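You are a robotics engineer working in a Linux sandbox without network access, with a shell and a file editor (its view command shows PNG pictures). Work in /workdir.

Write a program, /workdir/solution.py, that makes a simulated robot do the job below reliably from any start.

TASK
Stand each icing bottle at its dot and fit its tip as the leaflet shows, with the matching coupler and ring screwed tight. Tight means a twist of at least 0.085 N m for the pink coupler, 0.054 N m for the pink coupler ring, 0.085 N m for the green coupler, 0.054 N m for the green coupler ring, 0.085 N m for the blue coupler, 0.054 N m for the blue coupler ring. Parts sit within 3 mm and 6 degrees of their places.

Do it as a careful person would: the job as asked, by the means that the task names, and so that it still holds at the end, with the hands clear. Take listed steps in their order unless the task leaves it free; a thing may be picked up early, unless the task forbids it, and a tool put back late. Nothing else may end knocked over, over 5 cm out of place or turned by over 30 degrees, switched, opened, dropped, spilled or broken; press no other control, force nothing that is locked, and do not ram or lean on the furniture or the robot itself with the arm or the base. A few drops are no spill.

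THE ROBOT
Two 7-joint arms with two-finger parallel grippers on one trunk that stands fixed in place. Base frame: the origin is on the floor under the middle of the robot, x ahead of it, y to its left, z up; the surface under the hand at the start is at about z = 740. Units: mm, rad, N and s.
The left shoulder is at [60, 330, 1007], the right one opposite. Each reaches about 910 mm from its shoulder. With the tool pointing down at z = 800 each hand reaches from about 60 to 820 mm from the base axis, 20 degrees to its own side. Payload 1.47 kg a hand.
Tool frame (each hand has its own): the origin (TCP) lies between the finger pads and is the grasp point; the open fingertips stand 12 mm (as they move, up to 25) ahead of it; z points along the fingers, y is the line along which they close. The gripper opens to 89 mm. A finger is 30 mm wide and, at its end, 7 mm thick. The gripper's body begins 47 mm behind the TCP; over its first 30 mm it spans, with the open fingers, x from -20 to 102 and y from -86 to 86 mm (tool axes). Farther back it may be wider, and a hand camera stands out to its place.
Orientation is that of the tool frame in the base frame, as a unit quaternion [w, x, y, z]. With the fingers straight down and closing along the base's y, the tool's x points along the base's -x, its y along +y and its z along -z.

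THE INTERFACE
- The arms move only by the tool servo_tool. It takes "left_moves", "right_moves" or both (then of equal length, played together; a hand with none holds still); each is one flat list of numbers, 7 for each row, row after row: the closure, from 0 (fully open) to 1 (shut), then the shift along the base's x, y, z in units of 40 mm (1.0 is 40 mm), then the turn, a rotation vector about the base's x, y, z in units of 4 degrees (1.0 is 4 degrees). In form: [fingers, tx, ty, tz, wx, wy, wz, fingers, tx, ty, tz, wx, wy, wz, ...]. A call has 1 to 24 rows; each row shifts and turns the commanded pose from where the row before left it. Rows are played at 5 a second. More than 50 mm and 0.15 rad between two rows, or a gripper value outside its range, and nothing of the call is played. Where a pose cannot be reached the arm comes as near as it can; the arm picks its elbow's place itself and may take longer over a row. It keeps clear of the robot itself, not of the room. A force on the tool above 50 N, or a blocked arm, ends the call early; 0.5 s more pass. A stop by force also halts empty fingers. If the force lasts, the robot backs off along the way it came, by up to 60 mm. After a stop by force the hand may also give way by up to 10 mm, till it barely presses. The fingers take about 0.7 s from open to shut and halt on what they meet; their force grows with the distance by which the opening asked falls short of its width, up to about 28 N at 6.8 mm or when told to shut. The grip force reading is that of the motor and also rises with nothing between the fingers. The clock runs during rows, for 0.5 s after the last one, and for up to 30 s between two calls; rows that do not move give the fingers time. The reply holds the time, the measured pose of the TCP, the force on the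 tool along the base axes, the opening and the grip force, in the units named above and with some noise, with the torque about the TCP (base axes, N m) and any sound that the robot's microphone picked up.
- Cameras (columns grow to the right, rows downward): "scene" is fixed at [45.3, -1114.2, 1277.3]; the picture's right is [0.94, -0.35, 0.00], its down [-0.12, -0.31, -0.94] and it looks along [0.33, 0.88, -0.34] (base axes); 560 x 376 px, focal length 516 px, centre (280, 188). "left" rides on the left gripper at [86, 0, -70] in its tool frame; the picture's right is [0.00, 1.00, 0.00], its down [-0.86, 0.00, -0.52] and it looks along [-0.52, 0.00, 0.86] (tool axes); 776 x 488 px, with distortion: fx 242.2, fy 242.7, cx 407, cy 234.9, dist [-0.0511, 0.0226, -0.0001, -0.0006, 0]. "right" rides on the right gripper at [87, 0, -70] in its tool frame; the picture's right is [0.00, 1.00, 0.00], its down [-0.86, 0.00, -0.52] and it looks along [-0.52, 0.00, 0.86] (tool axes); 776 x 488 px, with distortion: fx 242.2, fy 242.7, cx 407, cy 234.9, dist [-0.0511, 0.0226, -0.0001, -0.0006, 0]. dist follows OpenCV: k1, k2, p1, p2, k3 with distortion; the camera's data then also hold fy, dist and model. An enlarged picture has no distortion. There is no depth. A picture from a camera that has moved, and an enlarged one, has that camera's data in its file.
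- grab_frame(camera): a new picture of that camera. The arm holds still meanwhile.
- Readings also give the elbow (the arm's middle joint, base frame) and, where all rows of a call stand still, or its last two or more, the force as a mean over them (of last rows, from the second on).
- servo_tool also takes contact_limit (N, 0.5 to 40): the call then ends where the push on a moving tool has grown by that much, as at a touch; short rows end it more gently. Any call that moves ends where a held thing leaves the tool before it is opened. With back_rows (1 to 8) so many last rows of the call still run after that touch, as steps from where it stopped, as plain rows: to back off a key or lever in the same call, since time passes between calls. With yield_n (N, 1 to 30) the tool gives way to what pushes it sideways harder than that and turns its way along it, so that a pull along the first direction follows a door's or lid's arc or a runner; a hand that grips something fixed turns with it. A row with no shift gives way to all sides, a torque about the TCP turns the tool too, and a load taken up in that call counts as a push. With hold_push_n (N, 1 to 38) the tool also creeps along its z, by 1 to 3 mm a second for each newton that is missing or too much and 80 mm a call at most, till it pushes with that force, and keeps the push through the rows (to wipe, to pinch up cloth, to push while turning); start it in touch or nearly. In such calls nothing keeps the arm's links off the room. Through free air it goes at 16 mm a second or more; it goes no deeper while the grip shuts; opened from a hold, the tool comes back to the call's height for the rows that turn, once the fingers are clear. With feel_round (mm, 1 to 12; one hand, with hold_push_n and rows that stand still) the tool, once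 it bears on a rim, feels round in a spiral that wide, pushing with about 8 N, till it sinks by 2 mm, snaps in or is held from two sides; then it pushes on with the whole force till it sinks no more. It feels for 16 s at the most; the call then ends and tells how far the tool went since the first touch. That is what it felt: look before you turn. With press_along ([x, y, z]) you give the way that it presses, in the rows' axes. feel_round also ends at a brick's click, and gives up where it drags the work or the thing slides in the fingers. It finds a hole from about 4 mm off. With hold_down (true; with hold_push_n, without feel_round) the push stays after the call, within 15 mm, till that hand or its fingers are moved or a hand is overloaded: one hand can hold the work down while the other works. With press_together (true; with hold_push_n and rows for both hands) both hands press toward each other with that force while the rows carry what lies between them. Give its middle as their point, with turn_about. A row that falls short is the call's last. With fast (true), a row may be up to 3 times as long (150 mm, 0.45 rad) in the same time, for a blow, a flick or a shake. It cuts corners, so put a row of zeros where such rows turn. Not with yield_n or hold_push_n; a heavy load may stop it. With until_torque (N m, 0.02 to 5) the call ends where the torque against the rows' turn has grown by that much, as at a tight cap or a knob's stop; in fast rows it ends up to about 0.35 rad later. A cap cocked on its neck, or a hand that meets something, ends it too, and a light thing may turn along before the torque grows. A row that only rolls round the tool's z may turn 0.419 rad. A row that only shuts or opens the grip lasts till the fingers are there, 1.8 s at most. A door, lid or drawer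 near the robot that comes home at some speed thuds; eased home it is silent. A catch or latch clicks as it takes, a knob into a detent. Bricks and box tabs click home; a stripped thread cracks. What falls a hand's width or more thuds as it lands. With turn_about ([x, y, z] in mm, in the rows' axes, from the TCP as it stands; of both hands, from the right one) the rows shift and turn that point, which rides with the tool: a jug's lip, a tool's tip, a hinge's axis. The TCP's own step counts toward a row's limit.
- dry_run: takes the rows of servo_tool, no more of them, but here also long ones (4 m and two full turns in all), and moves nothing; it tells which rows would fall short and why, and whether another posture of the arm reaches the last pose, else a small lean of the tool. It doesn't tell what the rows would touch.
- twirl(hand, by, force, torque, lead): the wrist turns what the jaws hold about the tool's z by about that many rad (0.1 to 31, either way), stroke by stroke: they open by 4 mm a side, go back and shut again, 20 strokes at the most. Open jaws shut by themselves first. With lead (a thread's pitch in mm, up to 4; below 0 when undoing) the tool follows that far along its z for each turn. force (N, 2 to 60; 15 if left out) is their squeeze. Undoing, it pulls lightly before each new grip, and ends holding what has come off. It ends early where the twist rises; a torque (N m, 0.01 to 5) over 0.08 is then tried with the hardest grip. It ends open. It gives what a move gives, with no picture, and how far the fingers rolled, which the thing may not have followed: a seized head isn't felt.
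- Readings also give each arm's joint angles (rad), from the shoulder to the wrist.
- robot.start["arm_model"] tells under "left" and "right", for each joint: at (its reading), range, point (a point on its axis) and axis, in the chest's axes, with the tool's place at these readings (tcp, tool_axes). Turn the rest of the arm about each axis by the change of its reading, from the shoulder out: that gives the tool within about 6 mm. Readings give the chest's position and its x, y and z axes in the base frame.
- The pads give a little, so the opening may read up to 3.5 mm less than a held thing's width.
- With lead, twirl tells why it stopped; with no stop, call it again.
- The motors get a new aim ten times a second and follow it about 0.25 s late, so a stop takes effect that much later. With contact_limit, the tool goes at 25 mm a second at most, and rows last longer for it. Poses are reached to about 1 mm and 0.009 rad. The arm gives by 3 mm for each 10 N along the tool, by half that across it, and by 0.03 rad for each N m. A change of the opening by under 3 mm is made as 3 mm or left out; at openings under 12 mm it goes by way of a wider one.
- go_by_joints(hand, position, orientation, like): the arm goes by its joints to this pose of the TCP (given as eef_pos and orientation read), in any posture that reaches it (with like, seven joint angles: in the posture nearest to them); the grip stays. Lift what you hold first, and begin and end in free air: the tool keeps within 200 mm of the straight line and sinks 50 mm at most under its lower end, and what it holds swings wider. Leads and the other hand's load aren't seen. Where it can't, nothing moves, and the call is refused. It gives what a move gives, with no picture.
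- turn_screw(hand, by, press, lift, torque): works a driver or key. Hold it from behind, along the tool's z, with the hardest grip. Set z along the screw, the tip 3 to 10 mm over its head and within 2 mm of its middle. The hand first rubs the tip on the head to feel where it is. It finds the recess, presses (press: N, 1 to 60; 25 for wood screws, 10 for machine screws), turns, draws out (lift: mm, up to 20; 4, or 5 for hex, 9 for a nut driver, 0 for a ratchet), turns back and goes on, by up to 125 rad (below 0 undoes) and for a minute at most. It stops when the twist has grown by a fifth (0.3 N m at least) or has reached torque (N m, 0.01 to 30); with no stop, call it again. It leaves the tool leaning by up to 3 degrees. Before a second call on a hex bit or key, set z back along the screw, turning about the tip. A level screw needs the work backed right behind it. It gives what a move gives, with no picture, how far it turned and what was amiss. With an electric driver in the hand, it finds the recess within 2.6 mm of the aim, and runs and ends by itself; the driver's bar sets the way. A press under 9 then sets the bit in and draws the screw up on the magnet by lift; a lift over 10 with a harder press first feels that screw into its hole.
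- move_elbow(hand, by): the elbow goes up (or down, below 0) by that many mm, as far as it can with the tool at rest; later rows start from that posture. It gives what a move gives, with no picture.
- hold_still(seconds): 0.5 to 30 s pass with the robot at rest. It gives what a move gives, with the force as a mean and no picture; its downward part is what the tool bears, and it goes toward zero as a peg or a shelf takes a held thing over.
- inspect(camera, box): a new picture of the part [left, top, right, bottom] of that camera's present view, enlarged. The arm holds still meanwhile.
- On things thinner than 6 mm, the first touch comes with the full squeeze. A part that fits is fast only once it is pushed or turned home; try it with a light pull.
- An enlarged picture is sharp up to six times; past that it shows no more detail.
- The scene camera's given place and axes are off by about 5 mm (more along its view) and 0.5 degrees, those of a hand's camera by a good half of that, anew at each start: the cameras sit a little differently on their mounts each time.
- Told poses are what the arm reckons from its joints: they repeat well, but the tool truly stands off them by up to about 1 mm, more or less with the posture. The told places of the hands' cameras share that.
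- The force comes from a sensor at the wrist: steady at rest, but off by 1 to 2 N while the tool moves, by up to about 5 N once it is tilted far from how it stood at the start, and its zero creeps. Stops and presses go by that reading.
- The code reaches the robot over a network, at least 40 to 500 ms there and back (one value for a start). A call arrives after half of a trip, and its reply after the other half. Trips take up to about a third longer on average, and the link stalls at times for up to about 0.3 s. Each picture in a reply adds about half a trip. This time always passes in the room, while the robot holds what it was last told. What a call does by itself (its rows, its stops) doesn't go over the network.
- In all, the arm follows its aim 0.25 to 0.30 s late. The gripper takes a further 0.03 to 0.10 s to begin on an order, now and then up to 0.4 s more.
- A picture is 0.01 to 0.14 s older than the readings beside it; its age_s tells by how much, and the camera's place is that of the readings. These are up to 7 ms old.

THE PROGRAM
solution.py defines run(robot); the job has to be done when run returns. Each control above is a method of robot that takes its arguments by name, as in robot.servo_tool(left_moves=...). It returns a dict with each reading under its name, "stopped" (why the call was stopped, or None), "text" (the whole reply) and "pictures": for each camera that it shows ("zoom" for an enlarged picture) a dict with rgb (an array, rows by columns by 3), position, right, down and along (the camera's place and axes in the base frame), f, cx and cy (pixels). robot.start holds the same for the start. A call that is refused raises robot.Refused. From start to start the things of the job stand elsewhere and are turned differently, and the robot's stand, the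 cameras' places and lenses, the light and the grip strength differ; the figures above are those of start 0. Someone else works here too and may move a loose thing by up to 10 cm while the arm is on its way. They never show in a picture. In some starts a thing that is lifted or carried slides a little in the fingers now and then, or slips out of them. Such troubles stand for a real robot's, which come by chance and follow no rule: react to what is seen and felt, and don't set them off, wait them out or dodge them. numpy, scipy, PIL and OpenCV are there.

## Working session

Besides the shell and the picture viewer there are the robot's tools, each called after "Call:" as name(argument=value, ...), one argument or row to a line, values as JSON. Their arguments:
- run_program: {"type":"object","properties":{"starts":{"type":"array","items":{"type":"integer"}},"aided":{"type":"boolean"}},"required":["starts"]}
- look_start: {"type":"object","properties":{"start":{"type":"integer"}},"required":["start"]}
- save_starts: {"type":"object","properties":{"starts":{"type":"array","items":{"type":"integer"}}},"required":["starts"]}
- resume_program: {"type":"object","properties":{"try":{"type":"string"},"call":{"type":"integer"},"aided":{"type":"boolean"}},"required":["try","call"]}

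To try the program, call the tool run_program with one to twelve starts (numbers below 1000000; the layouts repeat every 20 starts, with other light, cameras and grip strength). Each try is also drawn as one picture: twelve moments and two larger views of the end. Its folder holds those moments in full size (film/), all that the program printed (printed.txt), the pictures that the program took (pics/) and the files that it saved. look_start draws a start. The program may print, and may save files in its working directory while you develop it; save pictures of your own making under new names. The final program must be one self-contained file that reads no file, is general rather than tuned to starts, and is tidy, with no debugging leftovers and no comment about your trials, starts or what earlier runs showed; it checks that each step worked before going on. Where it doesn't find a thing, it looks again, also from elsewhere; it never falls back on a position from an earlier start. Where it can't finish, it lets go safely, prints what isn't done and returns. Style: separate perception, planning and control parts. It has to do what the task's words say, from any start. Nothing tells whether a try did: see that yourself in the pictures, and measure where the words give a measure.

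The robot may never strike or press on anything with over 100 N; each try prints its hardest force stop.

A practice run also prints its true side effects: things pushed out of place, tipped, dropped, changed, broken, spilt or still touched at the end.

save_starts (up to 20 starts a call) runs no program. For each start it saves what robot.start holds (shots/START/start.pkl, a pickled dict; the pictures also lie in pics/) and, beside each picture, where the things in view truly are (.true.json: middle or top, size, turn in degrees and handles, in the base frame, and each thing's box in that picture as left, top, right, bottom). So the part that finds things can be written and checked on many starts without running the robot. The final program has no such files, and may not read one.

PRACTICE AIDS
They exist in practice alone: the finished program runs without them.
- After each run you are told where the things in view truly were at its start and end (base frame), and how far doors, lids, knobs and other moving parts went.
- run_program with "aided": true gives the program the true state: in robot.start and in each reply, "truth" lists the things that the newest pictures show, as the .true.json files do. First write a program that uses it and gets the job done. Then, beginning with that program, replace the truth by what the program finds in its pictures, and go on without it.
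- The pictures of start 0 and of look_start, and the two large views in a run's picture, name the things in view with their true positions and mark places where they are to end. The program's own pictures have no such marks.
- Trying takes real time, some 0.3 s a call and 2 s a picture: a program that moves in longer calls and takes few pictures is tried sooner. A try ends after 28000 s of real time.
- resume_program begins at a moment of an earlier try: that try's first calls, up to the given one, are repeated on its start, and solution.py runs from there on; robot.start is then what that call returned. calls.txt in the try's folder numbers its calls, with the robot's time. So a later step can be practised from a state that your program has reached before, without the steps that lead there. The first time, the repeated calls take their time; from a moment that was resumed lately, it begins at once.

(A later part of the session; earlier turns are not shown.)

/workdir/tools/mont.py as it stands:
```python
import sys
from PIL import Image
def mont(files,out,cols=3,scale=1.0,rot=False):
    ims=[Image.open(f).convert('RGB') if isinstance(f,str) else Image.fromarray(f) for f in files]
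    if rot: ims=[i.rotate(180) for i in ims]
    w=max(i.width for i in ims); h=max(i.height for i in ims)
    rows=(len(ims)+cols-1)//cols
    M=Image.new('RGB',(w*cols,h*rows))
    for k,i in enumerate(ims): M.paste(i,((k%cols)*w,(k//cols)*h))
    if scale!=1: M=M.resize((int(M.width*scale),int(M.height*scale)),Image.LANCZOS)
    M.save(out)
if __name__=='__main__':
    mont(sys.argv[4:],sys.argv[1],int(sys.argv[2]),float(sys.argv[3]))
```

```bash
cd /workdir; cat src/40_planning.py src/50_control.py
```

```text
# ======================================================================================
# Planning: which hand takes a part, how it holds it, and along which way
# ======================================================================================

class Reach:
    """Where one arm can hold its hand."""
    LENGTH, HAND, WRIST, ROLL = 649.0, 247.0, 76.0, 2.6

    def __init__(self, shoulder):
        self.shoulder = shoulder

    def spare(self, stance):
        """How much farther the arm could stretch."""
        along = stance.pose.axes[:, 2]
        span = stance.point - self.HAND * along - self.shoulder
        return self.LENGTH - math.hypot(span @ along, np.linalg.norm(np.cross(span, along)) - self.WRIST)

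    def outward(self, point):
        return bearing(point - self.shoulder)

    def headings(self, point, first=None, count=24):
        """Those of `count` evenly spread headings to which the wrist can roll at this point."""
        outward = self.outward(point)
        rolls = wrapped((0 if first is None else first - outward) + np.arange(count) * 2 * math.pi / count)
        return outward + rolls[np.abs(rolls) < self.ROLL]


@dataclass
class Transfer:
    """One way for one hand to take a part to a berth."""
    side: str
    grasp: Stance
    opening: float
    berth: Berth
    setting: Stance
    cost: float


def box_gaps(points, pose, boxes):
    """How far each box, given in the frame of the pose, is from the table and from the nearest point."""
    local = pose.inward(points)
    local = local[np.all((local > boxes[:, 0].min(0) - 40) & (local < boxes[:, 1].max(0) + 40), axis=1), None]
    outside = np.maximum(np.maximum(boxes[:, 0] - local, local - boxes[:, 1]), 0)
    return np.minimum(np.sqrt(np.min(np.sum(outside ** 2, axis=2), axis=0, initial=40 ** 2)), bottoms(pose, boxes) - TABLE)


def bottoms(pose, boxes):
    return pose.origin[2] + np.minimum(boxes[:, 0] * pose.axes[2], boxes[:, 1] * pose.axes[2]).sum(1)


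def grip_stance(part, pose, heading, tilt, rise=0.0):
    """The stance in which the fingertips close on the part, with their lower corner clear of its ground."""
    kind, hand = part.kind, Stance(np.zeros(3), heading, tilt).pose
    ground = np.min(pose.outward(part.solid.skin)[:, 2])
    if pose.lean < 0.5:
        spot = pose.outward(UP * (kind.grip + rise + 6))
    else:
        spot = pose.outward(UP * (kind.grip + 4))
    pinch = [-np.clip(12 * tilt, -9, 9), 0, fingertip_reach(kind.width) - 6]
    stance = Stance(spot - hand.outward(pinch), heading, tilt)
    return stance.shifted(UP * max(0, ground + 2 - bottoms(stance.pose, hand_boxes(kind.width)[:8]).min()))


def setting_stance(hold, point, heading):
    """The stance that stands a held part upright with its foot on the point."""
    tilt = math.atan2(hold.axes[0, 2], -hold.axes[2, 2])
    return Stance(point - Stance(np.zeros(3), heading, tilt).pose.outward(hold.origin), heading, tilt)


def square_heading(hold, yaw):
    """A heading at which the sides of the held part lie along the yaw."""
    return yaw - (setting_stance(hold, np.zeros(3), 0.0).pose @ hold).yaw


class Planner:
    TILTS = np.radians([0, 15, 30, 45, 60, -15, -30, -45])
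    MARGINS = np.array([1.5, 4, 6, 6] * 2 + [8] * 6)  # for each of the hand's boxes
    HOVER = 22.0

    def __init__(self, scene, reaches):
        self.scene, self.reaches = scene, reaches

    def obstacles(self, without=None):
        return np.concatenate([pose.outward(body.skin) for body, pose in self.scene.things(without)]
                              + [self.scene.fixtures])

    def effort(self, side, stance, opening, points, rise):
        """How awkward a stance is, from which the hand also has to rise; infinite if it will not do."""
        reach = self.reaches[side]
        spare = min(reach.spare(stance), reach.spare(stance.shifted(UP * rise)))
        if spare < 8 or not -0.8 < stance.tilt < 1.4:
            return math.inf
        gaps = box_gaps(points, stance.pose, hand_boxes(opening))
        if np.any(gaps < self.MARGINS):
            return math.inf
        roll = abs(stance.heading - reach.outward(stance.point))
        return np.sum(self.MARGINS / gaps) * 2 + 60 / spare + 5 * abs(stance.tilt) + 0.3 * roll

    def grasps(self, side, part, present, points):
        """The workable (effort, stance, opening) for taking the part, easiest first."""
        reach, pose, found = self.reaches[side], part.pose, []
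        if 0.5 < pose.lean < 2.6:
            headings = reach.headings(part.middle, bearing(pose.axes[:, 2]), 2)
        else:
            headings = reach.headings(part.middle, *((pose.yaw, 4) if part.solid.square else ()))
        points = points[np.linalg.norm(points - part.middle, axis=1) < 350]
        for heading, tilt in itertools.product(headings, self.TILTS if pose.lean > 0.5 else self.TILTS[:5]):
            stance = grip_stance(part, pose, heading, tilt)
            if box_gaps(part.skin, stance.pose, hand_boxes(part.kind.width)[8:]).min() < 4:
                continue
            for play, penalty in ((18, 0), (10, 3)):
                effort = self.effort(side, stance, part.kind.width + play, points, 115)
                if effort < math.inf:
                    found.append((effort + penalty + 0.4 * abs(heading - present.heading), stance, part.kind.width + play))
                    break
        return sorted(found, key=lambda entry: entry[0])

    def setting(self, side, part, hold, berth, present):
        """The least effort and the stance for setting a held part on the berth."""
        square = () if berth.yaw is None else (square_heading(hold, berth.yaw), 4)
        points = self.obstacles(without=part)
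        points = points[np.linalg.norm(points - berth.point, axis=1) < 400]
        stances = [setting_stance(hold, berth.point, heading)
                   for heading in self.reaches[side].headings(berth.point, *square)]
        rise = max(berth.lead_in + self.HOVER, TABLE + 125 - berth.point[2])
        return min(((self.effort(side, stance, part.kind.width + 12, points, rise)
                     + 0.4 * abs(stance.heading - present.heading), stance) for stance in stances),
                   key=lambda entry: entry[0])

    def transfers(self, part, stances, busy):
        """The ways to take the part home, best first; failing that, to a spot from where it can go on."""
        points = self.obstacles(without=part)
        grasps = {side: self.grasps(side, part, stances[side], points) for side in self.reaches}
        for berth in itertools.chain([self.scene.berth(part)], self.free_spots(part)):
            found = []
            for side in self.reaches:
                tried = set()
                for effort, grasp, opening in grasps[side]:
                    hold = grasp.pose.inverse() @ part.pose
                    slant = round(10 * math.atan2(hold.axes[0, 2], -hold.axes[2, 2]))
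                    if slant not in tried:
                        tried.add(slant)
                        more, setting = self.setting(side, part, hold, berth, grasp)
                        found.append(Transfer(side, grasp, opening, berth, setting, effort + more + (side != busy)))
            yield from sorted((plan for plan in found if plan.cost < math.inf), key=lambda plan: plan.cost)

    def free_spots(self, part, near=None):
        """A few roomy spots on the bare table that both hands reach, or that lie near a place."""
        spots = self.scene.bare[::7]
        room = cKDTree(self.obstacles(without=part)[:, :2]).query(spots[:, :2])[0]
        centres = [reach.shoulder for reach in self.reaches.values()] if near is None else [near]
        distance = np.max([np.linalg.norm((spots - centre)[:, :2], axis=1) for centre in centres], axis=0)
        costs = distance + 4 * np.maximum(100 - room, 0) + 1e4 * (room < 45)
        for _ in range(4):
            best = spots[np.argmin(costs)]
            yield Berth(best)
            costs = costs + 1e4 * (np.linalg.norm(spots - best, axis=1) < 70)

    def route(self, side, start, goal, opening, part=None, hold=None):
        """Stances that take the hand, and what it holds, up, across and down to the goal."""
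        reach, points, boxes = self.reaches[side], self.obstacles(without=part), hand_boxes(opening)
        if part:
            skin = hold.outward(part.solid.skin)
            boxes = np.concatenate([boxes, [[skin.min(0), skin.max(0)]]])
        loose = [other.skin[:, 2].max() for other in self.scene.placed(without=part) if not other.mounted]
        floor = max(loose + [TABLE + 35]) + 20
        for rise, pull in sorted(itertools.product(range(0, 260, 20), (0, 80, 160)), key=sum):
            first, last = (end.shifted(UP * max(0, floor + rise - bottoms(end.pose, boxes).min())) for end in (start, goal))
            middle = Stance((first.point + last.point) / 2 - [pull, 0, 0], (first.heading + last.heading) / 2,
                            (first.tilt + last.tilt) / 2)
            way = first.steps_to(middle, 20, 0.15) + middle.steps_to(last, 20, 0.15)
            if all(reach.spare(stance) > 0 and box_gaps(points, stance.pose, boxes).min() > 15 for stance in way):
                return [first, middle, last, goal] if pull else [first, last, goal]
        raise Trouble("there is no clear way for the hand")

    def parking(self, side):
        """A stance out of the other hand's way and well above everything."""
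        reach = self.reaches[side]
        aside = min(570.0, self.scene.wall - 140) if side == "left" else -570.0
        ahead = math.sqrt(max(330 ** 2 - (aside - reach.shoulder[1]) ** 2, 0))
        return Stance(np.array([reach.shoulder[0] + ahead, aside, TABLE + 270]), 0.0)

    def lookouts(self, side):
        """Stances from which one hand sees its half of the table from all sides."""
        sign = 1 if side == "left" else -1
        for roll, x, y, z in ((135, 460, 230, 260), (81, 480, 130, 190), (27, 450, 250, 160),
                              (-27, 480, 200, 250), (-81, 460, 300, 200), (-135, 430, 220, 160)):
            point = np.array([x, sign * y, TABLE + z], float)
            yield Stance(point, self.reaches[side].outward(point) - sign * math.radians(roll))

    def search_stances(self, place, busy):
        """Sides, stances and radii from which to look for something that was last seen at the place."""
        sides = sorted(self.reaches, key=lambda side: flat_distance(place, self.reaches[side].shoulder) - 150 * (side == busy))
        reach = self.reaches[sides[0]]
        span = (place - reach.shoulder) * [1, 1, 0]
        point = reach.shoulder + span * np.clip((np.linalg.norm(span) - 60) / np.linalg.norm(span), 0, 600 / np.linalg.norm(span))
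        for roll, height, radius in ((0, 220, 220), (1.6, 250, 300), (-1.6, 250, 400)):
            yield sides[0], Stance(np.array([point[0], point[1], TABLE + height]), reach.outward(point) + roll), radius
        for side in sides:
            for stance in self.lookouts(side):
                yield side, stance, 560

    def twirling(self, part, side, present):
        """The side and the upright stance for screwing the part down; the hand at work if it reaches well."""
        stances = {side: grip_stance(part, part.pose, present.heading, 0.0, 2)}
        for other, reach in self.reaches.items():
            stances.setdefault(other, grip_stance(part, part.pose, reach.outward(part.middle), 0.0, 2))
        best = max(stances, key=lambda s: min(self.reaches[s].spare(stances[s].shifted(UP * 60)), 12) + (s == side))
        return best, stances[best]


# ======================================================================================
# Control: one arm with its gripper and its camera
# ======================================================================================

class Arm:
    FULL_OPENING = 88.9

    def __init__(self, robot, side):
        self.robot, self.side, self.reading = robot, side, robot.start
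        first_joint = robot.start["arm_model"][side]["point"][0]
        self.reach = Reach(np.array(robot.start["chest position"]) + first_joint)
        self.camera = Camera(robot.start["pictures"][side], self.pose)
        self.opening = self.width   # asked of the fingers
        self.hold = None            # the pose of the held part in the tool frame
        self._adopt_pose()

    def _read(self, name):
        return self.reading[f"{self.side}_{name}"]

    @property
    def pose(self):
        w, x, y, z = self._read("orientation")
        return Pose(self._read("eef_pos"), Rotation.from_quat([x, y, z, w]).as_matrix())

    @property
    def width(self):
        return self._read("width")

    def _adopt_pose(self):
        """Take the measured pose as the one that further rows start from."""
        self._aim = pose = self.pose
        rolled = self.reach.outward(pose.origin) + self._read("joint angles")[6] * (1 if self.side == "left" else -1)
        heading = rolled + wrapped(bearing(pose.axes[:, 1]) + math.pi / 2 - rolled)
        forward = pose.axes[:, 2] @ [math.cos(heading), math.sin(heading), 0]
        self.stance = Stance(pose.origin, heading, math.atan2(forward, -pose.axes[2, 2]))

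    def _rows(self, stances):
        closure, rows, last = float(np.clip(1 - self.opening / self.FULL_OPENING, 0, 1)), [], self._aim
        for stance in stances:
            pose = stance.pose
            turn = np.degrees(rotation_vector(pose.axes @ last.axes.T))
            rows += [closure, *map(float, (pose.origin - last.origin) / 40), *map(float, turn / 4)]
            last = pose
        return {f"{self.side}_moves": rows}

    def _play(self, stances, **options):
        """Play one row for each stance; returns why the robot stopped early, or None."""
        for first in range(0, len(stances), 24):
            batch = stances[first:first + 24]
            self.reading = self.robot.servo_tool(**self._rows(batch), **options)
            self.stance, self._aim = batch[-1], batch[-1].pose
            if self.reading["stopped"]:
                self._adopt_pose()
                return self.reading["stopped"]
            if np.linalg.norm(self.pose.origin - self.stance.point) > 8:
                self._adopt_pose()
                return "the arm fell short"
        return None

    def can_follow(self, goals):
        stances = [self.stance]
        for goal in goals:
            stances += stances[-1].steps_to(goal, 300, 1.5)
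        try:
            return "every row is in reach" in self.robot.dry_run(**self._rows(stances[1:25]))["text"]
        except self.robot.Refused:
            return False

    def follow(self, goals):
        """Move through the stances in straight lines, pausing at each."""
        stances, last = [], self.stance
        for goal in goals:
            if np.linalg.norm(goal.point - last.point) > 0.01 or (goal.heading, goal.tilt) != (last.heading, last.tilt):
                stances += last.steps_to(goal, 36, 0.13) + [goal]
            last = goal
        stopped = self._play(stances + [last]) if stances else None
        if stopped:
            raise Trouble(stopped)

    def settle(self, stance, spot=(0, 0, 0)):
        """Go to the stance and take out the remaining error at a spot of the tool frame."""
        self.follow([stance])
        for _ in range(3):
            error = stance.pose.outward(spot) - self.pose.outward(spot)
            if np.abs(error).max() < 0.4:
                break
            self.follow([self.stance.shifted(0.7 * error)])

    def lower(self, depth, force, step):
        """Sink by `depth` in steps of this size; returns whether a touch of that force ended it."""
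        goal = self.stance.shifted(-UP * depth)
        stopped = self._play(self.stance.steps_to(goal, step, 1) + [goal], contact_limit=force)
        if stopped and "changed by as much as was asked" not in stopped:
            raise Trouble(stopped)
        return bool(stopped)

    def set_opening(self, opening):
        if abs(opening - self.opening) > 0.5:
            self.opening = opening
            self._play([self.stance])

    def holds(self, part):
        return self.opening < self.width - 4 and abs(self.width - part.kind.width) < 4

    def twirl(self, angle, pitch, torque):
        """Screw what is between the fingers; returns the angle rolled and whether the torque was met."""
        self.reading = self.robot.twirl(hand=self.side, by=angle, force=15, torque=torque, lead=math.copysign(pitch, angle))
        self.opening = self.width
        self._adopt_pose()
        return self.reading["fingers rolled"], "rose to the torque" in (self.reading["stopped"] or "")

    def raise_elbow(self):
        """Bring the elbow back up if it has swung out of the plane of the arm."""
        outward = self.reach.outward(self.stance.point)
        if abs((self._read("elbow") - self.reach.shoulder) @ [-math.sin(outward), math.cos(outward), 0]) > 60:
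            self.reading = self.robot.move_elbow(hand=self.side, by=150)

    def look(self, points=None):
        """A view from the hand's camera, enlarged round the points if there are any."""
        if points is None:
            picture = self.robot.grab_frame(camera=self.side)["pictures"][self.side]
        else:
            box = self.camera.box_around(self.pose, points)
            picture = self.robot.inspect(camera=self.side, box=box)["pictures"]["zoom"]
        return View(picture, self.camera, self.pose.origin, self.width)
```

```bash
cd /workdir; cat src/60_job.py dev/rec.py tools/dv.py dev/stats.py dev/eps.py
```

```text
# ======================================================================================
# The job
# ======================================================================================

class Job:
    ATTEMPTS = 7

    def __init__(self, robot):
        self.arms = {side: Arm(robot, side) for side in ("right", "left")}
        self.arm = self.arms["right"]   # the one at work; the other is parked
        self.scene = Scene()
        self.planner = Planner(self.scene, {side: arm.reach for side, arm in self.arms.items()})

    # ---- getting about ----

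    def travel(self, goal, part=None):
        arm = self.arm
        opening = part.kind.width if part else arm.width
        arm.follow(self.planner.route(arm.side, arm.stance, goal, opening, part, arm.hold))

    def park(self):
        self.travel(self.planner.parking(self.arm.side))
        self.arm.raise_elbow()

    def use(self, side):
        if side != self.arm.side:
            self.park()
            self.arm = self.arms[side]
        return self.arm

    # ---- looking ----

    def survey(self):
        """Look over the table with both hands, calibrate their cameras and find everything."""
        views, scene = [], self.scene
        for side, arm in self.arms.items():
            self.arm, own = arm, []
            lookouts = list(self.planner.lookouts(side))
            for stance in lookouts if lookouts[0].heading * arm.stance.heading > 0 else lookouts[::-1]:
                arm.follow([stance])
                arm.raise_elbow()
                own.append(arm.look())
            level_colours(arm.camera, own)
            calibrate(arm.camera, own)
            views += own
            if side == "right":
                arm.follow([self.planner.parking(side)])
                arm.raise_elbow()
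        found = find_stand(views)
        if not found:
            raise Trouble("the stand is not to be seen")
        scene.stand, scene.stand_pose = found
        for part in scene.parts:
            match = find_part(views, part, scene, scene.stand_pose.origin, 560)
            part.pose = match.pose if match else None
        scene.map_table(views)

    def examine(self, part):
        """Look closely at a resting part; returns whether it is where it was thought to be."""
        view = self.arm.look(margin_round(part.skin, 12))
        others = self.scene.things(without=part)
        match = match_near(view, part, part.pose, others, 8)
        if match.edges < 0.45 and not part.mounted:
            other = match_resting([view], part, self.scene.surface_at(part.middle), others, fallen=True)
            other = match_near(view, part, other.pose, others, 3)
            match = other if other.edges > match.edges + 0.08 else match
        if convincing(part, match):
            part.pose = match.pose
        return convincing(part, match)

    def height_over_seat(self, part):
        """Look at the part's place in the stand: how far above its seat it is, or None if it is not there."""
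        seat = self.scene.seat(part)
        view = self.arm.look(margin_round(seat.outward(part.solid.skin), 12))
        match = match_seated(view, part, seat, self.scene.things(without=part))
        if not convincing(part, match):
            return None
        part.pose = match.pose
        return match.pose.origin[2] - seat.origin[2]

    def search(self, part):
        """Look for a part from above its last place, and then from everywhere."""
        scene = self.scene
        last = scene.stand_pose.origin if part.pose is None else part.middle
        for side, stance, radius in self.planner.search_stances(last, self.arm.side):
            try:
                self.use(side)
                self.travel(stance)
            except Trouble:
                continue
            view = self.arm.look()
            scene.review(view)
            match = find_part([view], part, scene, last, radius, fallen=True)
            if match:
                part.pose = match.pose
                if self.examine(part):
                    part.lost = False
                    return
        raise Trouble("it is not to be seen")

    # ---- taking ----

    def choose(self, part):
        """The best transfer that the arm confirms it can make."""
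        stances = {side: arm.stance for side, arm in self.arms.items()}
        for plan in itertools.islice(self.planner.transfers(part, stances, self.arm.side), 12):
            arm = self.use(plan.side)
            over = plan.setting.shifted(UP * (plan.berth.lead_in + Planner.HOVER))
            if arm.can_follow([plan.grasp.shifted(UP * 100), plan.grasp, plan.grasp.shifted(UP * 100), over, plan.setting]):
                return plan
        raise Trouble("neither hand can take it")

    def approach(self, part):
        """Hover over the part until a close look bears out the plan for taking it."""
        plan = self.choose(part)
        for _ in range(4):
            self.arm.opening = plan.opening
            self.travel(plan.grasp.shifted(UP * (part.solid.height - part.kind.grip + 35)))
            self.scene.review(self.arm.look())
            if not self.examine(part):
                part.lost = True
                raise Trouble("it is not where it was")
            former, plan = plan, self.choose(part)
            if (plan.side == former.side and np.linalg.norm(plan.grasp.point - former.grasp.point) < 15
                    and abs(plan.grasp.heading - former.grasp.heading) < 0.6 and plan.grasp.tilt == former.grasp.tilt):
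                return plan
        raise Trouble("it does not keep its place")

    def take(self, part, plan):
        arm = self.arm
        arm.opening = plan.opening
        clear = part.skin[:, 2].max() - bottoms(plan.grasp.pose, hand_boxes(plan.opening)).min() + 8
        arm.follow([plan.grasp.at_height(arm.stance.height), plan.grasp.shifted(UP * clear)])
        if arm.lower(clear - 3, 6, 5):
            raise Trouble("the fingers met something on the way down")
        arm.settle(plan.grasp)
        arm.set_opening(0)
        if not arm.holds(part):
            raise Trouble("the fingers did not close on it")
        view = arm.look(margin_round(part.skin, 8))
        match = match_gripped(view, part, part.pose, self.scene.things(without=part))
        if not convincing(part, match):
            raise Trouble("it does not look right between the fingers")
        part.pose, arm.hold = match.pose, view.hand.inverse() @ match.pose
        if abs(arm.hold.origin[0] - plan.grasp.pose.inward(part.pose.origin)[0]) > 6:
            raise Trouble("the grip is off its middle")

    # ---- setting down ----

    def sight(self, part, berth):
        """Measure the held part and its berth in one picture; returns the berth as seen."""
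        arm, scene = self.arm, self.scene
        base = scene.below(part)[-1] if berth.home and scene.below(part) else None
        part.pose = arm.pose @ arm.hold
        target = margin_round(berth.point[None] + UP * berth.lead_in, 25 if base else 70)
        view = arm.look(np.concatenate([margin_round(part.skin, 8), target, target - UP * 20]))
        match = match_held(view, part, part.pose, scene.things(without=part))
        if not convincing(part, match):
            raise Trouble("it does not look right between the fingers")
        part.pose, arm.hold = match.pose, view.hand.inverse() @ match.pose
        if base:
            match = match_near(view, base, base.pose, scene.things(without=base), 4)
            if not convincing(base, match):
                raise Trouble(f"the {base.name} is not in its place")
            return replace(berth, point=np.array([*match.pose.origin[:2], berth.point[2]]))
        if berth.home:
            pose = scene.stand_pose
            match = refine([view], scene.stand, pose, Pose(berth.point), [2, 2, 0, 0, 0, 0.02], scene.things()[:-1], 3)
            if match.edges < 0.35:
                raise Trouble("the stand is not in its place")
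            scene.move_stand(match.pose)
            return scene.berth(part)
        return berth

    def put(self, part, berth, setting):
        """Carry the held part to the berth, ease it in and let go."""
        arm = self.arm
        over = UP * (berth.lead_in + Planner.HOVER)
        self.travel(setting.shifted(over), part)
        for attempt in range(4):
            seen = self.sight(part, berth)
            heading = setting.heading
            if seen.yaw is not None:
                heading += wrapped(square_heading(arm.hold, seen.yaw) - heading, math.pi / 2)
            setting = setting_stance(arm.hold, seen.point, heading)
            arm.follow([setting.shifted(over)])
            arm.settle(setting.shifted(UP * (berth.lead_in + 4)), arm.hold.origin)
            touched = False
            if berth.lead_in > 15:
                touched = arm.lower(berth.lead_in - 2, part.kind.touch, 4)
            if not touched:
                touched = arm.lower((arm.pose @ arm.hold).origin[2] - seen.point[2] + 4, part.kind.touch, 1.5)
            part.pose = arm.pose @ arm.hold
            if not arm.holds(part):
                raise Trouble("it left the fingers")
            if part.pose.origin[2] - seen.point[2] < 2.2:
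                part.pose = Pose.upright(seen.point, part.pose.yaw)
                part.mounted = berth.home
                self.let_go(part)
                return
            arm.follow([arm.stance.at_height(setting.height + over[2])])
        raise Trouble("it will not go in")

    def let_go(self, part):
        self.arm.set_opening(part.kind.width + 12)
        self.arm.hold = None

    def withdraw(self, part):
        """Rise until the fingertips are well above the part."""
        arm = self.arm
        lowest = bottoms(arm.stance.pose, hand_boxes(arm.width)).min()
        arm.follow([arm.stance.shifted(UP * max(part.skin[:, 2].max() + 15 - lowest, 0))])

    # ---- screwing ----

    def tighten(self, part):
        """Screw a part that sits on its thread down until the wrist feels the twist."""
        arm, kind = self.arm, part.kind
        side, stance = self.planner.twirling(part, arm.side, arm.stance)
        if side != arm.side or np.linalg.norm(stance.point - arm.stance.point) > 8 or abs(arm.stance.tilt) > 0.15:
            self.withdraw(part)
            arm = self.use(side)
            arm.opening = kind.width + 16
            self.travel(stance.shifted(UP * 60))
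            if not self.examine(part):
                raise Trouble("it is not on its thread")
            stance = grip_stance(part, part.pose, stance.heading, 0.0, 2)
            arm.follow([stance.shifted(UP * 60), stance.shifted(UP * 40)])
            if arm.lower(37, 6, 5):
                raise Trouble("the fingers met something on the way down")
        arm.settle(stance)
        for _ in range(2):
            _, tight = arm.twirl(19, kind.pitch, kind.twist)
            if tight:
                return
        raise Trouble("its thread does not take")

    # ---- the steps ----

    def advance(self, part):
        """Bring the part one stage nearer to being done."""
        if not part.mounted:
            if part.pose is None or part.lost:
                self.search(part)
            plan = self.approach(part)
            self.take(part, plan)
            self.put(part, plan.berth, plan.setting)
        if part.mounted and part.kind.pitch:
            self.tighten(part)
        self.withdraw(part)
        if part.mounted:
            height = self.height_over_seat(part)
            if height is None:
                part.mounted, part.lost = False, True
                raise Trouble("it did not stay in its place")
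            if height > 3:
                part.mounted = False
                raise Trouble("it stands too high")
            part.done = True

    def recover(self, part):
        """After trouble, get the hand empty and clear."""
        arm = self.arm
        if arm.hold is not None and arm.holds(part):
            for berth in self.planner.free_spots(part, near=arm.stance.point):
                effort, setting = self.planner.setting(arm.side, part, arm.hold, berth, arm.stance)
                if effort < math.inf:
                    self.put(part, berth, setting)
                    break
        elif arm.hold is not None:
            part.pose, part.lost, arm.hold = arm.pose @ arm.hold, True, None
        if arm.opening < part.kind.width:
            self.let_go(part)
        if part.pose is not None:
            self.withdraw(part)

    def next_part(self):
        return next((part for part in self.scene.parts if not part.done and part.attempts < self.ATTEMPTS
                     and all(other.done for other in self.scene.below(part))), None)

    def run(self):
        self.survey()
        while part := self.next_part():
            part.attempts += 1
            try:
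                self.advance(part)
            except Trouble as trouble:
                print(f"{part.name}: {trouble}")
                try:
                    self.recover(part)
                except Trouble as trouble:
                    print(f"{part.name}: {trouble}")
        self.park()


def run(robot):
    job = Job(robot)
    try:
        job.run()
    except Trouble as trouble:
        print(f"Stopped: {trouble}")
    undone = [part.name for part in job.scene.parts if not part.done]
    print("Not done: " + ", ".join(undone) if undone else "All three bottles are fitted.")
# ---- development recorder ----
import pickle as _pk, time as _tm, traceback as _tb, builtins as _bi
_LOG=[]; _EP=[]; _T={}; _ST=dict(n=0,t=0.0,pics=0); _DETAIL=open('detail.txt','w')
_TN={'gold':'gold star tip','copper':'copper leaf tip','steel':'steel round tip'}
def _tname(p): return {'bottle':f'{p.colour} icing bottle','coupler':f'{p.colour} coupler','ring':f'{p.colour} coupler ring','tip':_TN.get(p.paint)}[p.step]
def _d(*a): _bi.print(f"[{_ST['n']} {_ST['t']:.0f}s]",*a,file=_DETAIL,flush=True)
def print(*a): _bi.print(f"[{_ST['n']}]",*[str(x)[:150] for x in a]); _d('PRINT',*a)
np.set_printoptions(suppress=True,precision=1,linewidth=200)
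class _Rec:
    def __init__(s,robot):
        s._r=robot; s.start=robot.start; s.Refused=robot.Refused
        for t in robot.start.get('truth') or []: _T[t['name']]=t
    def __getattr__(s,name):
        def call(**k):
            try: r=getattr(s._r,name)(**k)
            except s.Refused as e:
                _LOG.append((name,k,str(e))); _d('REFUSED',name,e); raise
            _ST['n']+=1; _ST['t']=r.get('time',_ST['t'])
            for t in r.get('truth') or []: _T[t['name']]=dict(t,call=_ST['n'])
            e={a:b for a,b in r.items() if a!='pictures'}; e['pictures']={}
            for c,p in (r.get('pictures') or {}).items():
                p['index']=_ST['pics']; _ST['pics']+=1
                e['pictures'][c]={a:b for a,b in p.items() if a!='rgb'}
            _LOG.append((name,k,e))
            if r.get('stopped') and 'as much as was asked' not in r['stopped'] and name!='twirl': _d('STOP',name,r['stopped'])
            if name=='dry_run' and 'every row is in reach' not in r['text']: _d('DRY',r['text'][:300].replace('\n',' '))
            if name=='twirl': h=k['hand']; _d('twirl',k['by'],r['fingers rolled'],r.get('strokes'),r['stopped'],r[h+'_eef_pos'],r[h+'_wrist_force'],r[h+'_torque'])
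            if k.get('contact_limit') and r.get('stopped'):
                h='left' if 'left_moves' in k else 'right'; _d('touch',r[h+'_eef_pos'],r[h+'_wrist_force'])
            extra=[l for l in r['text'].split('\n') if 'sound' in l or 'heard' in l]
            if extra: _d('SOUND',extra)
            return r
        return call
_vi=View.__init__
def _vinit(s,picture,camera,tcp,width): _vi(s,picture,camera,tcp,width); s.index=picture.get('index'); s.width=width
View.__init__=_vinit
def _pp(p): return (p.origin,p.axes)
def _watch(name):
    f=globals()[name]
    def g(view,part,pose,others,*a):
        m=f(view,part,pose,others,*a); t=_T.get(_tname(part)); err=''
        if t and t.get('call')==_ST['n']:
            mid=m.pose.outward(UP*part.solid.height/2); err=f"err {view.hand.axes.T@(mid-t['centre'])} tilt {t['tilt']}"
        else: t=None
        if view.focal[0]>250:
            _d(name,part.name,f'pic {view.index} e{m.edges:.2f} p{m.paint:.2f} s{m.seen:.2f} moved',view.hand.axes.T@(m.pose.origin-pose.origin),np.degrees(view.hand.axes.T@rotation_vector(m.pose.axes@pose.axes.T)),err)
        names={id(p.solid):(p.step,p.colour) for p in _ST['job'].scene.parts}
        _EP.append(dict(f=name,pic=view.index,width=view.width,side=_ST['job'].arm.side,part=(part.step,part.colour),pose=_pp(pose),others=[(names.get(id(b)),_pp(p)) for b,p in others],args=a,result=_pp(m.pose),score=(m.edges,m.paint,m.seen),truth=t,call=_ST['n']))
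        return m
    globals()[name]=g
for _n in ('match_near','match_held','match_seated','match_gripped'): _watch(_n)
def _trace(name,show):
    f=getattr(Job,name)
    def g(s,*a,**k):
        _ST['job']=s; t0=_tm.process_time(); r=f(s,*a,**k); _d(name,show(s,r,*a),f'cpu {_tm.process_time()-t0:.1f}'); return r
    setattr(Job,name,g)
def _st(s): return f'{s.point} h{math.degrees(s.heading):.0f} t{math.degrees(s.tilt):.0f}'
_trace('choose',lambda s,r,p:f'{p.name} {r.side} {_st(r.grasp)} o{r.opening} -> {_st(r.setting)} home={r.berth.home} c{r.cost:.1f}')
_trace('survey',lambda s,r:' '.join(f"{p.name}:"+('MISSING' if p.pose is None else (f"{flat_distance(p.middle,_T[_tname(p)]['centre']):.0f}" if _tname(p) in _T else 'ok')) for p in s.scene.parts))
_trace('search',lambda s,r,p:f"{p.name} {p.middle} lean {math.degrees(p.pose.lean):.0f} truth {_T.get(_tname(p))}")
_trace('advance',lambda s,r,p:f'{p.name} done={p.done}')
_run=run
Job.ATTEMPTS=3
def run(robot):
    try: _run(_Rec(robot))
    except Exception:
        _bi.print(_tb.format_exc()[-900:]); _d(_tb.format_exc())
    j=_ST.get('job'); _bi.print(f"calls {_ST['n']} time {_ST['t']:.0f}")
    cams={s:(_pp(a.camera.correction),a.camera.cast) for s,a in j.arms.items()}
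    start={a:b for a,b in robot.start.items() if a!='pictures'}; start['pictures']={c:dict(p) for c,p in robot.start['pictures'].items()}
    _pk.dump(dict(start=start,log=_LOG,episodes=_EP,cams=cams,colours=list(j.scene.stand.places) if j.scene.stand else None),open('log.pkl','wb'))
import sys,pickle,glob,time,re
sys.path[:0]=['/workdir/tools','/workdir/dev']
from build import build
build(out='/workdir/dev/sol.py')
from sol import *
from mont import mont
np.set_printoptions(suppress=True,precision=2,linewidth=170)
def tool_pose(r,side):
    w,x,y,z=r[side+'_orientation']; return Pose(r[side+'_eef_pos'],Rotation.from_quat([x,y,z,w]).as_matrix())
def overlay(view,things,boxes=False,gain=1.3,others=()):
    im=np.ascontiguousarray(np.clip(view.rgb*gain,0,255).astype('u1'))
    for body,pose in things:
        p,n,l=edge_probes(view,body,pose,others)
        for q,nn,ll in zip(view.project(p),n,l):
            t=np.array([nn[1],-nn[0]])*ll*.25
            cv2.line(im,tuple(((q-t)*16).astype(int)),tuple(((q+t)*16).astype(int)),(255,255,0),1,cv2.LINE_AA,4)
    if boxes:
        c=view.clear(); im[cv2.morphologyEx(c,cv2.MORPH_GRADIENT,np.ones((2,2)))>0]=(0,255,255)
    return im
TN={'gold':'gold star tip','copper':'copper leaf tip','steel':'steel round tip'}
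def tname(kind,colour):
    return {'bottle':f'{colour} icing bottle','coupler':f'{colour} coupler','ring':f'{colour} coupler ring','tip':TN[LEAFLET_TIPS[colour]]}[kind]
SOL={(k,c):globals()[k+'_solid'](LEAFLET_TIPS[c] if k=='tip' else c) for k in LEAFLET_STEPS for c in COLOURS}
def tpose(t): return Pose.upright([*t['centre'][:2],t['foot_top_z'][0]],math.radians(t['yaw']))
def survey_logs(): return sorted(glob.glob('/workdir/runs/01[1-4]_start3*/log.pkl'),key=lambda f:f.split('start')[1])
def load_survey(f,cal=True):
    S,L=pickle.load(open(f,'rb')); T={}
    for t in S['truth']: T[t['name']]=t
    for e in L:
        for t in e['reply']['truth']: T[t['name']]=t
    cams={s:Camera(S['pictures'][s],tool_pose(S,s)) for s in ('left','right')}
    V={s:[View(e['pic'],cams[s],e['reply'][s+'_eef_pos'],88.9) for e in L if e['side']==s] for s in cams}
    import os; cf=f.replace('log.pkl','cal2.pkl')
    for s in cams: level_colours(cams[s],V[s])
    if cal:
        if os.path.exists(cf):
            for s,(o,a) in pickle.load(open(cf,'rb')).items(): cams[s].correction=Pose(o,a)
        else:
            for s in cams: assert calibrate(cams[s],V[s])
            pickle.dump({s:(c.correction.origin,c.correction.axes) for s,c in cams.items()},open(cf,'wb'))
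    return S,cams,V,T
class Run:
    def __init__(s,d):
        import os
        s.d=d; L=pickle.load(open(d+'/log.pkl','rb')); s.__dict__.update(L); S=s.start
        s.cam={h:Camera(S['pictures'][h],tool_pose(S,h)) for h in ('left','right')}
        for h,(c,cast) in s.cams.items(): s.cam[h].correction=Pose(*c); s.cam[h].cast=cast
        files=sorted((f for f in glob.glob(d+'/pics/*.png')),key=lambda f:int(os.path.basename(f).split('_')[0]))
        s.files=files; s.pics={}; last=S; n=0
        for name,k,e in s.log:
            if isinstance(e,str): continue
            n+=1
            if 'left_eef_pos' in e: last=e
            for c,p in e['pictures'].items(): s.pics[p['index']]=(k['camera'],p,last,n,e.get('truth'))
        s.files=files[len(files)-len(s.pics):]
        s.stand=StandBody(s.colours) if s.colours else None
    def recalibrate(s):
        for h,c in s.cam.items():
            c.correction=Pose(); calibrate(c,[s.view(i) for i in range(12) if s.pics[i][0]==h])
    def view(s,i):
        h,p,r,n,t=s.pics[i]; p=dict(p,rgb=cv2.imread(s.files[i])[...,::-1].copy())
        return View(p,s.cam[h],r[h+'_eef_pos'],r[h+'_width'])
    def truth(s,i): return {t['name']:t for t in s.pics[i][4] or []}
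    def episode(s,e):
        part=Part(*e['part']); others=[(SOL[k] if k else s.stand,Pose(*p)) for k,p in e['others']]
        return s.view(e['pic']),part,Pose(*e['pose']),others
import sys; sys.path.insert(0,'/workdir/tools')
from dv import *
from collections import defaultdict
"""events: slides / moves from truth; usage stats.py glob"""
names={tname(*k):k for k in SOL}; names['icing bottle stand']=None
for d in sorted(glob.glob(sys.argv[1])):
    L=pickle.load(open(d+'/log.pkl','rb')); n=0; last={}; held={}; out=[]; r=L['start']; shut={'left':0,'right':0}
    for name,k,e in L['log']:
        if isinstance(e,str): continue
        n+=1
        if 'left_eef_pos' in e: r=e
        else: continue
        for h in shut:
            if h+'_moves' in k and name=='servo_tool': shut[h]=k[h+'_moves'][-7]>.99
        for t in e.get('truth') or []:
            if t['name'] not in names: continue
            c=np.array(t['centre']); nm=t['name']; near=None
            for h in shut:
                P=tool_pose(r,h)
                if np.linalg.norm(P.inward(c))<45: near=h; loc=P.inward(c)
            if near and shut[near] and r[near+'_width']>10:
                if nm in held and (np.abs(loc-held[nm][0]).max()>1.9 or abs(t['tilt']-held[nm][1])>3): out.append(f'[{n}] slide {nm} {(loc-held[nm][0]).round(1)} tilt {held[nm][1]}->{t["tilt"]} z{c[2]:.0f} {"touch" if k.get("contact_limit") else ""}'); held[nm]=(loc,t['tilt'])
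                held.setdefault(nm,(loc,t['tilt']))
            else:
                if nm in last and np.linalg.norm(c-last[nm]['centre'])>9 and not near: out.append(f'[{n}] {"DROP" if nm in held else "moved"} {nm} {last[nm]["centre"]}->{t["centre"]} tilt {t["tilt"]} yaw {last[nm]["yaw"]}->{t["yaw"]}')
                held.pop(nm,None)
            last[nm]=t
    print(d,*out,sep='\n   ')
import sys; sys.path.insert(0,'/workdir/tools')
from dv import *
from collections import defaultdict
G=defaultdict(list)
for d in sorted(sum((glob.glob(a) for a in sys.argv[1:]),[])):
    R=Run(d)
    for e in R.episodes:
        h,p,r,n,_=R.pics[e['pic']]
        if p['f']<250: continue
        part=Part(*e['part']); mid=Pose(*e['result']).outward(UP*part.solid.height/2)
        err=tool_pose(r,h).axes.T@(mid-e['truth']['centre']) if e['truth'] else np.full(3,np.nan)
        mode=e['f'][6:]+('-base' if e['f']=='match_near' and e['args'][0]==4 else '')
        if not np.linalg.norm(err)>15: G[mode,part.step if part.step!='tip' else part.paint].append([*e['score'],*err])
for k in sorted(G):
    a=np.array(G[k]); print(f'{k[0]:10}{k[1]:8}{len(a):3} e',np.percentile(a[:,0],[0,10,50]),'p',np.percentile(a[:,1],[0,10,50]),'s',a[:,2].min().round(2),'err',np.nanmean(a[:,3:],0).round(1),np.nanstd(a[:,3:],0).round(1),np.nanmax(np.abs(a[:,3:]),0).round(1))
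```

```bash
cd /workdir; ls runs | tail -12; for i in 1 2 3; do echo == $i; cat runs/016_start$i/printed.txt | cut -c1-200; grep -n "STOP\|DRY\|REFUSED\|SOUND" runs/016_start$i/detail.txt | cut -c1-260 | head -20; done; ls runs/016_start2
```

```text
014_start314
014_start316
014_start317
014_start318
014_start319
015_start0
016_start1
016_start2
016_start3
016_start4
016_start5
016_start6
== 1
[28] pink bottle: stopped in row 17 (left hand): the arm was blocked (forearm on something outside); the commanded pose is now the measured one
[210] copper tip: it does not look right between the fingers
[281] steel tip: it will not go in
[305] steel tip: it does not look right between the fingers
[326] steel tip: it does not look right between the fingers
[390] green ring: it did not stay in its place
[395] green ring: neither hand can take it
[395] green ring: neither hand can take it
[396] Not done: steel tip, green ring, blue ring
calls 396 time 820
2:[28 56s] STOP servo_tool stopped in row 17 (left hand): the arm was blocked (forearm on something outside); the commanded pose is now the measured one
== 2
[217] gold tip: it will not go in
[257] copper tip: it does not look right between the fingers
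[282] copper tip: it does not look right between the fingers
[307] copper tip: it does not look right between the fingers
[338] steel tip: it did not stay in its place
[377] steel tip: it is not to be seen
[404] steel tip: it is not to be seen
[431] Not done: copper tip, steel tip, green ring, blue ring
calls 431 time 881
125:[378 731s] STOP servo_tool stopped in row 15 (left hand): the arm was blocked (forearm on something outside); the commanded pose is now the measured one
126:[381 738s] STOP servo_tool stopped in row 7 (left hand): the arm was blocked (forearm on something outside); the commanded pose is now the measured one
127:[382 740s] STOP servo_tool stopped in row 5 (left hand): the arm was blocked (forearm on something outside); the commanded pose is now the measured one
130:[394 767s] STOP servo_tool stopped in row 15 (left hand): the arm was blocked (forearm on something outside); the commanded pose is now the measured one
131:[395 771s] STOP servo_tool stopped in row 6 (left hand): the arm was blocked (forearm on something outside); the commanded pose is now the measured one
== 3
[251] steel tip: it did not stay in its place
[291] steel tip: it is not to be seen
[321] steel tip: it is not to be seen
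[380] Not done: steel tip, blue ring
calls 380 time 847
95:[292 602s] STOP servo_tool stopped in row 22 (left hand): the arm was blocked (forearm on something outside); the commanded pose is now the measured one
96:[295 610s] STOP servo_tool stopped in row 11 (left hand): the arm was blocked (forearm on something outside); the commanded pose is now the measured one
103:[311 640s] STOP servo_tool stopped in row 15 (left hand): the arm was blocked (forearm on something outside); the commanded pose is now the measured one
104:[312 641s] STOP servo_tool stopped in row 3 (left hand): the arm was blocked (forearm on something outside); the commanded pose is now the measured one
105:[313 644s] STOP servo_tool stopped in row 3 (left hand): the arm was blocked (forearm on something outside); the commanded pose is now the measured one
106:[314 647s] STOP servo_tool stopped in row 4 (left hand): the arm was blocked (forearm on something outside); the commanded pose is now the measured one
calls.txt
detail.txt
film
film.png
log.pkl
pics
printed.txt
solution.py
```

```bash
cd /workdir; grep -n "steel" runs/016_start4/detail.txt | cut -c1-220; grep -n "match_held.*tip" runs/016_start[1-6]/detail.txt | cut -c6-220 | head -70
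```

```text
1:[26 52s] survey pink bottle:2 green bottle:1 blue bottle:1 pink coupler:1 green coupler:2 blue coupler:0 gold tip:2 copper tip:1 steel tip:2 pink ring:0 green ring:0 blue ring:0 cpu 13.6
71:[230 592s] choose steel tip right [ 575.4 -175.6  768. ] h-43 t0 o36 -> [507.6 164.3 881. ] h-42 t0 home=True c15.3 cpu 0.3
72:[233 598s] match_near steel tip pic 53 e0.61 p1.00 s0.63 moved [-1.1  1.   0. ] [0. 0. 0.] err [ 0.3  0.4 -0. ] tilt 0
73:[234 598s] choose steel tip right [ 574.  -175.5  768. ] h-43 t0 o36 -> [507.6 164.3 881. ] h-42 t0 home=True c15.3 cpu 0.3
74:[242 613s] match_gripped steel tip pic 54 e0.51 p0.79 s0.51 moved [-1.1  0.4 -0. ] [0. 0. 0.] err [-0.1  0.1 -0. ] tilt 0
75:[244 619s] match_held steel tip pic 55 e0.65 p0.22 s0.56 moved [-2.1  0.1  2.4] [0.  0.9 0. ] err [-3.1  0.4  2.5] tilt 0
76:[244 619s] PRINT steel tip: it does not look right between the fingers
77:[250 634s] choose steel tip left [506.3 165.3 913.9] h-5 t0 o36 -> [507.6 164.2 881. ] h-20 t-0 home=True c12.4 cpu 0.3
78:[253 638s] match_near steel tip pic 57 e0.08 p0.21 s0.65 moved [-2.8  7.6  0. ] [0. 0. 0.] err [ -3.6   7.4 -32.9] tilt 0
79:[253 638s] match_near steel tip pic 57 e0.00 p0.00 s0.00 moved [-2.7  3.3  0. ] [0. 0. 0.] err [-14.5  16.3  77. ] tilt 0
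80:[253 638s] PRINT steel tip: it is not where it was
81:[263 662s] match_near steel tip pic 62 e0.17 p0.40 s0.68 moved [8.3 2.8 0. ] [-0.   0.   3.5] err [-50.1 -64.3 122.2] tilt 0
82:[263 662s] match_near steel tip pic 62 e0.21 p0.54 s0.40 moved [-0.  -0.2  0. ] [-0.  0.  1.] err [-54.3 -71.7 122.2] tilt 0
83:[280 705s] match_near steel tip pic 70 e0.20 p0.43 s0.75 moved [ 2.  -0.9 -0. ] [0. 0. 0.] err [-495.8  159.6  113.1] tilt 0
84:[280 705s] match_near steel tip pic 70 e0.20 p0.43 s0.75 moved [-0.   0.1  0. ] [0. 0. 0.] err [-495.8  159.6  113.1] tilt 0
85:[287 721s] match_near steel tip pic 74 e0.21 p0.80 s0.78 moved [-0.   4.2  0. ] [0. 0. 0.] err [ 163.7 -349.4  112.6] tilt 0
86:[287 721s] match_near steel tip pic 74 e0.21 p0.78 s0.78 moved [-0.2  0.5  0. ] [0. 0. 0.] err [ 163.7 -349.2  112.6] tilt 0
87:[289 726s] PRINT steel tip: it is not to be seen
108:[346 947s] PRINT Not done: steel tip, blue ring
016_start1/detail.txt:61:[188 444s] match_held gold tip pic 45 e0.57 p0.71 s0.88 moved [-0.2  0.   0. ] [-0.  -0.1  0. ] err [1.1 0.9 0. ] tilt 1
016_start1/detail.txt:70:[210 472s] match_held copper tip pic 50 e0.59 p0.40 s0.91 moved [-0.1 -0.   0.1] [ 0.  -0.1  0. ] err [ 0.8  0.3 -0.1] tilt 1
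016_start1/detail.txt:72:[212 475s] match_held copper tip pic 51 e0.67 p0.63 s0.91 moved [-4.4 -0.   3.7] [ 0.  -0.4  0. ] err [-4.1  0.3  3.6] tilt 1
016_start1/detail.txt:77:[235 502s] match_held copper tip pic 55 e0.66 p0.45 s0.92 moved [-1.9 -0.   2.2] [-0.   1.5  0. ] err [-2.   0.5  2.5] tilt 0
016_start1/detail.txt:86:[259 534s] match_held steel tip pic 60 e0.68 p0.33 s0.54 moved [-3.3 -0.   3.9] [-0.   2.8  0. ] err [-4.1  0.3  4.4] tilt 0
016_start1/detail.txt:89:[267 543s] match_held steel tip pic 61 e0.68 p0.39 s0.54 moved [ 0. -0. -0.] [ 0. -0.  0.] err [-4.  -0.9  4.3] tilt 3
016_start1/detail.txt:92:[272 550s] match_held steel tip pic 62 e0.68 p0.37 s0.54 moved [ 0.  0. -0.] [ 0. -0.  0.] err [-3.7 -0.5  4.1] tilt 3
016_start1/detail.txt:95:[277 555s] match_held steel tip pic 63 e0.68 p0.37 s0.54 moved [ 0.  0. -0.] [ 0. -0.  0.] err [-3.6 -0.7  4.3] tilt 3
016_start1/detail.txt:99:[283 564s] match_held steel tip pic 64 e0.67 p0.50 s0.54 moved [0.1 0.  0.1] [-0.  0.  0.] err [-3.7 -0.4  3.7] tilt 3
016_start1/detail.txt:101:[288 569s] match_held steel tip pic 65 e0.67 p0.64 s0.66 moved [4.5 0.  8.9] [-0.   2.3 -0. ] err [-4.1  0.3  4.4] tilt 1
016_start1/detail.txt:107:[305 588s] match_held steel tip pic 69 e0.68 p0.21 s0.52 moved [-3.5 -0.   4.1] [-0.   2.9 -0. ] err [-4.  -0.5  4.2] tilt 0
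016_start1/detail.txt:109:[307 591s] match_held steel tip pic 70 e0.66 p0.47 s0.57 moved [-4.1 -0.1  5.6] [-0.   4.9  0. ] err [-4.8 -0.1  5.6] tilt 0
016_start1/detail.txt:114:[326 612s] match_held steel tip pic 74 e0.68 p0.25 s0.51 moved [-1.1 -0.   2.4] [-0.   4.4 -0. ] err [-1.8  0.4  2.6] tilt 0
016_start1/detail.txt:116:[328 615s] match_held steel tip pic 75 e0.66 p0.52 s0.57 moved [-5.  -0.1  5.6] [-0.  5. -0.] err [-5.1 -0.1  6. ] tilt 0
016_start2/detail.txt:59:[193 452s] match_held gold tip pic 46 e0.60 p0.71 s0.93 moved [-4.3  0.   3.8] [-0.  1. -0.] err [-4.1 -0.2  3.4] tilt 1
016_start2/detail.txt:62:[200 461s] match_held gold tip pic 47 e0.60 p0.72 s0.93 moved [ 0.  0. -0.] [-0.  0. -0.] err [-4.4  0.7  3.8] tilt 1
016_start2/detail.txt:65:[205 468s] match_held gold tip pic 48 e0.63 p0.70 s0.93 moved [ 0.  0. -0.] [-0.  0. -0.] err [-4.1  0.3  3.3] tilt 1
016_start2/detail.txt:68:[210 474s] match_held gold tip pic 49 e0.64 p0.70 s0.93 moved [ 0. -0. -0.] [ 0. -0. -0.] err [-4.5  0.2  3.7] tilt 1
016_start2/detail.txt:72:[219 488s] match_held gold tip pic 50 e0.59 p0.68 s0.93 moved [0.3 0.  0.2] [-0.  0.  0.] err [-4.6  0.6  4.8] tilt 1
016_start2/detail.txt:78:[239 512s] match_held gold tip pic 54 e0.45 p0.62 s0.90 moved [-0.3  0.1 -0.1] [ 0.  -0.1  0. ] err [ 0.1 -0.1 -0.1] tilt 1
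016_start2/detail.txt:87:[257 537s] match_held copper tip pic 59 e0.54 p0.33 s0.91 moved [-0.1  0.  -0. ] [-0. -0. -0.] err [-0.   0.7 -0. ] tilt 1
016_start2/detail.txt:89:[259 540s] match_held copper tip pic 60 e0.67 p0.67 s0.93 moved [-5.2  0.1  5.8] [-0.   4.6  0. ] err [-7.1  0.3  6.2] tilt 1
016_start2/detail.txt:94:[282 569s] match_held copper tip pic 64 e0.57 p0.35 s0.89 moved [-0.1  0.1  0.1] [ 0.  -0.1 -0. ] err [0.6 0.5 0.2] tilt 1
016_start2/detail.txt:96:[284 572s] match_held copper tip pic 65 e0.67 p0.65 s0.90 moved [-4.7  0.2  4.4] [-0.   0.9 -0. ] err [-5.   0.5  4.6] tilt 1
016_start2/detail.txt:101:[307 600s] match_held copper tip pic 69 e0.59 p0.34 s0.92 moved [-0.1 -0.  -0. ] [ 0.  0. -0.] err [-0.6  0.9  0.4] tilt 1
016_start2/detail.txt:103:[309 604s] match_held copper tip pic 70 e0.53 p0.61 s0.92 moved [-0.2 -0.   0.1] [-0. -0. -0.] err [-0.4  0.5  0.7] tilt 1
016_start2/detail.txt:109:[332 636s] match_held steel tip pic 74 e0.57 p0.26 s0.47 moved [0.2 0.  0.2] [-0.   0.1 -0. ] err [-0.3  0.   1.1] tilt 0
016_start3/detail.txt:59:[199 449s] match_held gold tip pic 46 e0.62 p0.67 s0.92 moved [ 0.1 -0.  -0. ] [0.  0.1 0. ] err [-0.3 -0.8 -0. ] tilt 0
016_start3/detail.txt:68:[221 479s] match_held copper tip pic 51 e0.62 p0.58 s0.89 moved [-0.1  0.1 -0.1] [-0. -0.  0.] err [-0.3 -1.1 -0.4] tilt 0
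016_start3/detail.txt:77:[245 509s] match_held steel tip pic 56 e0.63 p0.46 s0.57 moved [-0.8  0.2  0.6] [-0. -1. -0.] err [-2.3 -0.3  0.5] tilt 0
016_start4/detail.txt:57:[198 536s] match_held gold tip pic 45 e0.60 p0.72 s0.89 moved [-0.  0.  0.] [0. 0. 0.] err [0.1 0.6 0. ] tilt 0
016_start4/detail.txt:66:[220 576s] match_held copper tip pic 50 e0.57 p0.53 s0.91 moved [-0.1  0.   0. ] [-0.  0.  0.] err [ 0.3  0.1 -0.4] tilt 1
016_start4/detail.txt:75:[244 619s] match_held steel tip pic 55 e0.65 p0.22 s0.56 moved [-2.1  0.1  2.4] [0.  0.9 0. ] err [-3.1  0.4  2.5] tilt 0
016_start5/detail.txt:60:[185 448s] match_held gold tip pic 47 e0.62 p0.68 s0.88 moved [ 0.2  0.  -0. ] [0.  0.1 0. ] err [-0.9  0.4 -0.1] tilt 0
016_start5/detail.txt:69:[207 478s] match_held copper tip pic 52 e0.63 p0.57 s0.89 moved [ 0.1  0.  -0.1] [-0.   0.1  0. ] err [0.1 0.1 0.2] tilt 0
016_start5/detail.txt:78:[226 503s] match_held steel tip pic 57 e0.54 p0.44 s0.58 moved [-0.1  0.1  0.1] [ 0.  -0.1 -0. ] err [-1.7  0.3  0.4] tilt 1
016_start6/detail.txt:59:[190 438s] match_held gold tip pic 45 e0.63 p0.71 s0.90 moved [-0.1  0.  -0.1] [-0.   0.1 -0. ] err [-0.1  0.7 -0.5] tilt 0
016_start6/detail.txt:68:[211 465s] match_held copper tip pic 50 e0.56 p0.56 s0.91 moved [-0.1  0.  -0.1] [-0.  0.  0.] err [-0.6 -0.2 -0.1] tilt 1
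016_start6/detail.txt:77:[232 492s] match_held steel tip pic 55 e0.62 p0.05 s0.62 moved [-0.1  0.   2.8] [-0.   5.8  0. ] err [-2.8  0.3  3.3] tilt 1
016_start6/detail.txt:79:[234 495s] match_held steel tip pic 56 e0.64 p0.40 s0.68 moved [-3.2  0.   5.1] [ 0.   4.9 -0. ] err [-5.1  0.4  5.6] tilt 1
016_start6/detail.txt:84:[255 520s] match_held steel tip pic 60 e0.66 p0.05 s0.57 moved [-3.6 -0.1  3.1] [ 0.   1.6 -0. ] err [-3.7  0.2  2.8] tilt 0
016_start6/detail.txt:86:[257 523s] match_held steel tip pic 61 e0.66 p0.40 s0.68 moved [-4.2 -0.1  4.7] [0.  3.7 0. ] err [-5.   0.3  4.6] tilt 0
016_start6/detail.txt:92:[277 546s] match_held steel tip pic 65 e0.63 p0.05 s0.64 moved [-0.3  0.   2.9] [ 0.   5.5 -0. ] err [-3.4  0.4  3.5] tilt 1
016_start6/detail.txt:94:[279 549s] match_held steel tip pic 66 e0.62 p0.42 s0.64 moved [-3.4 -0.   5.2] [ 0.   5.1 -0. ] err [-5.5  0.1  5.7] tilt 1
```

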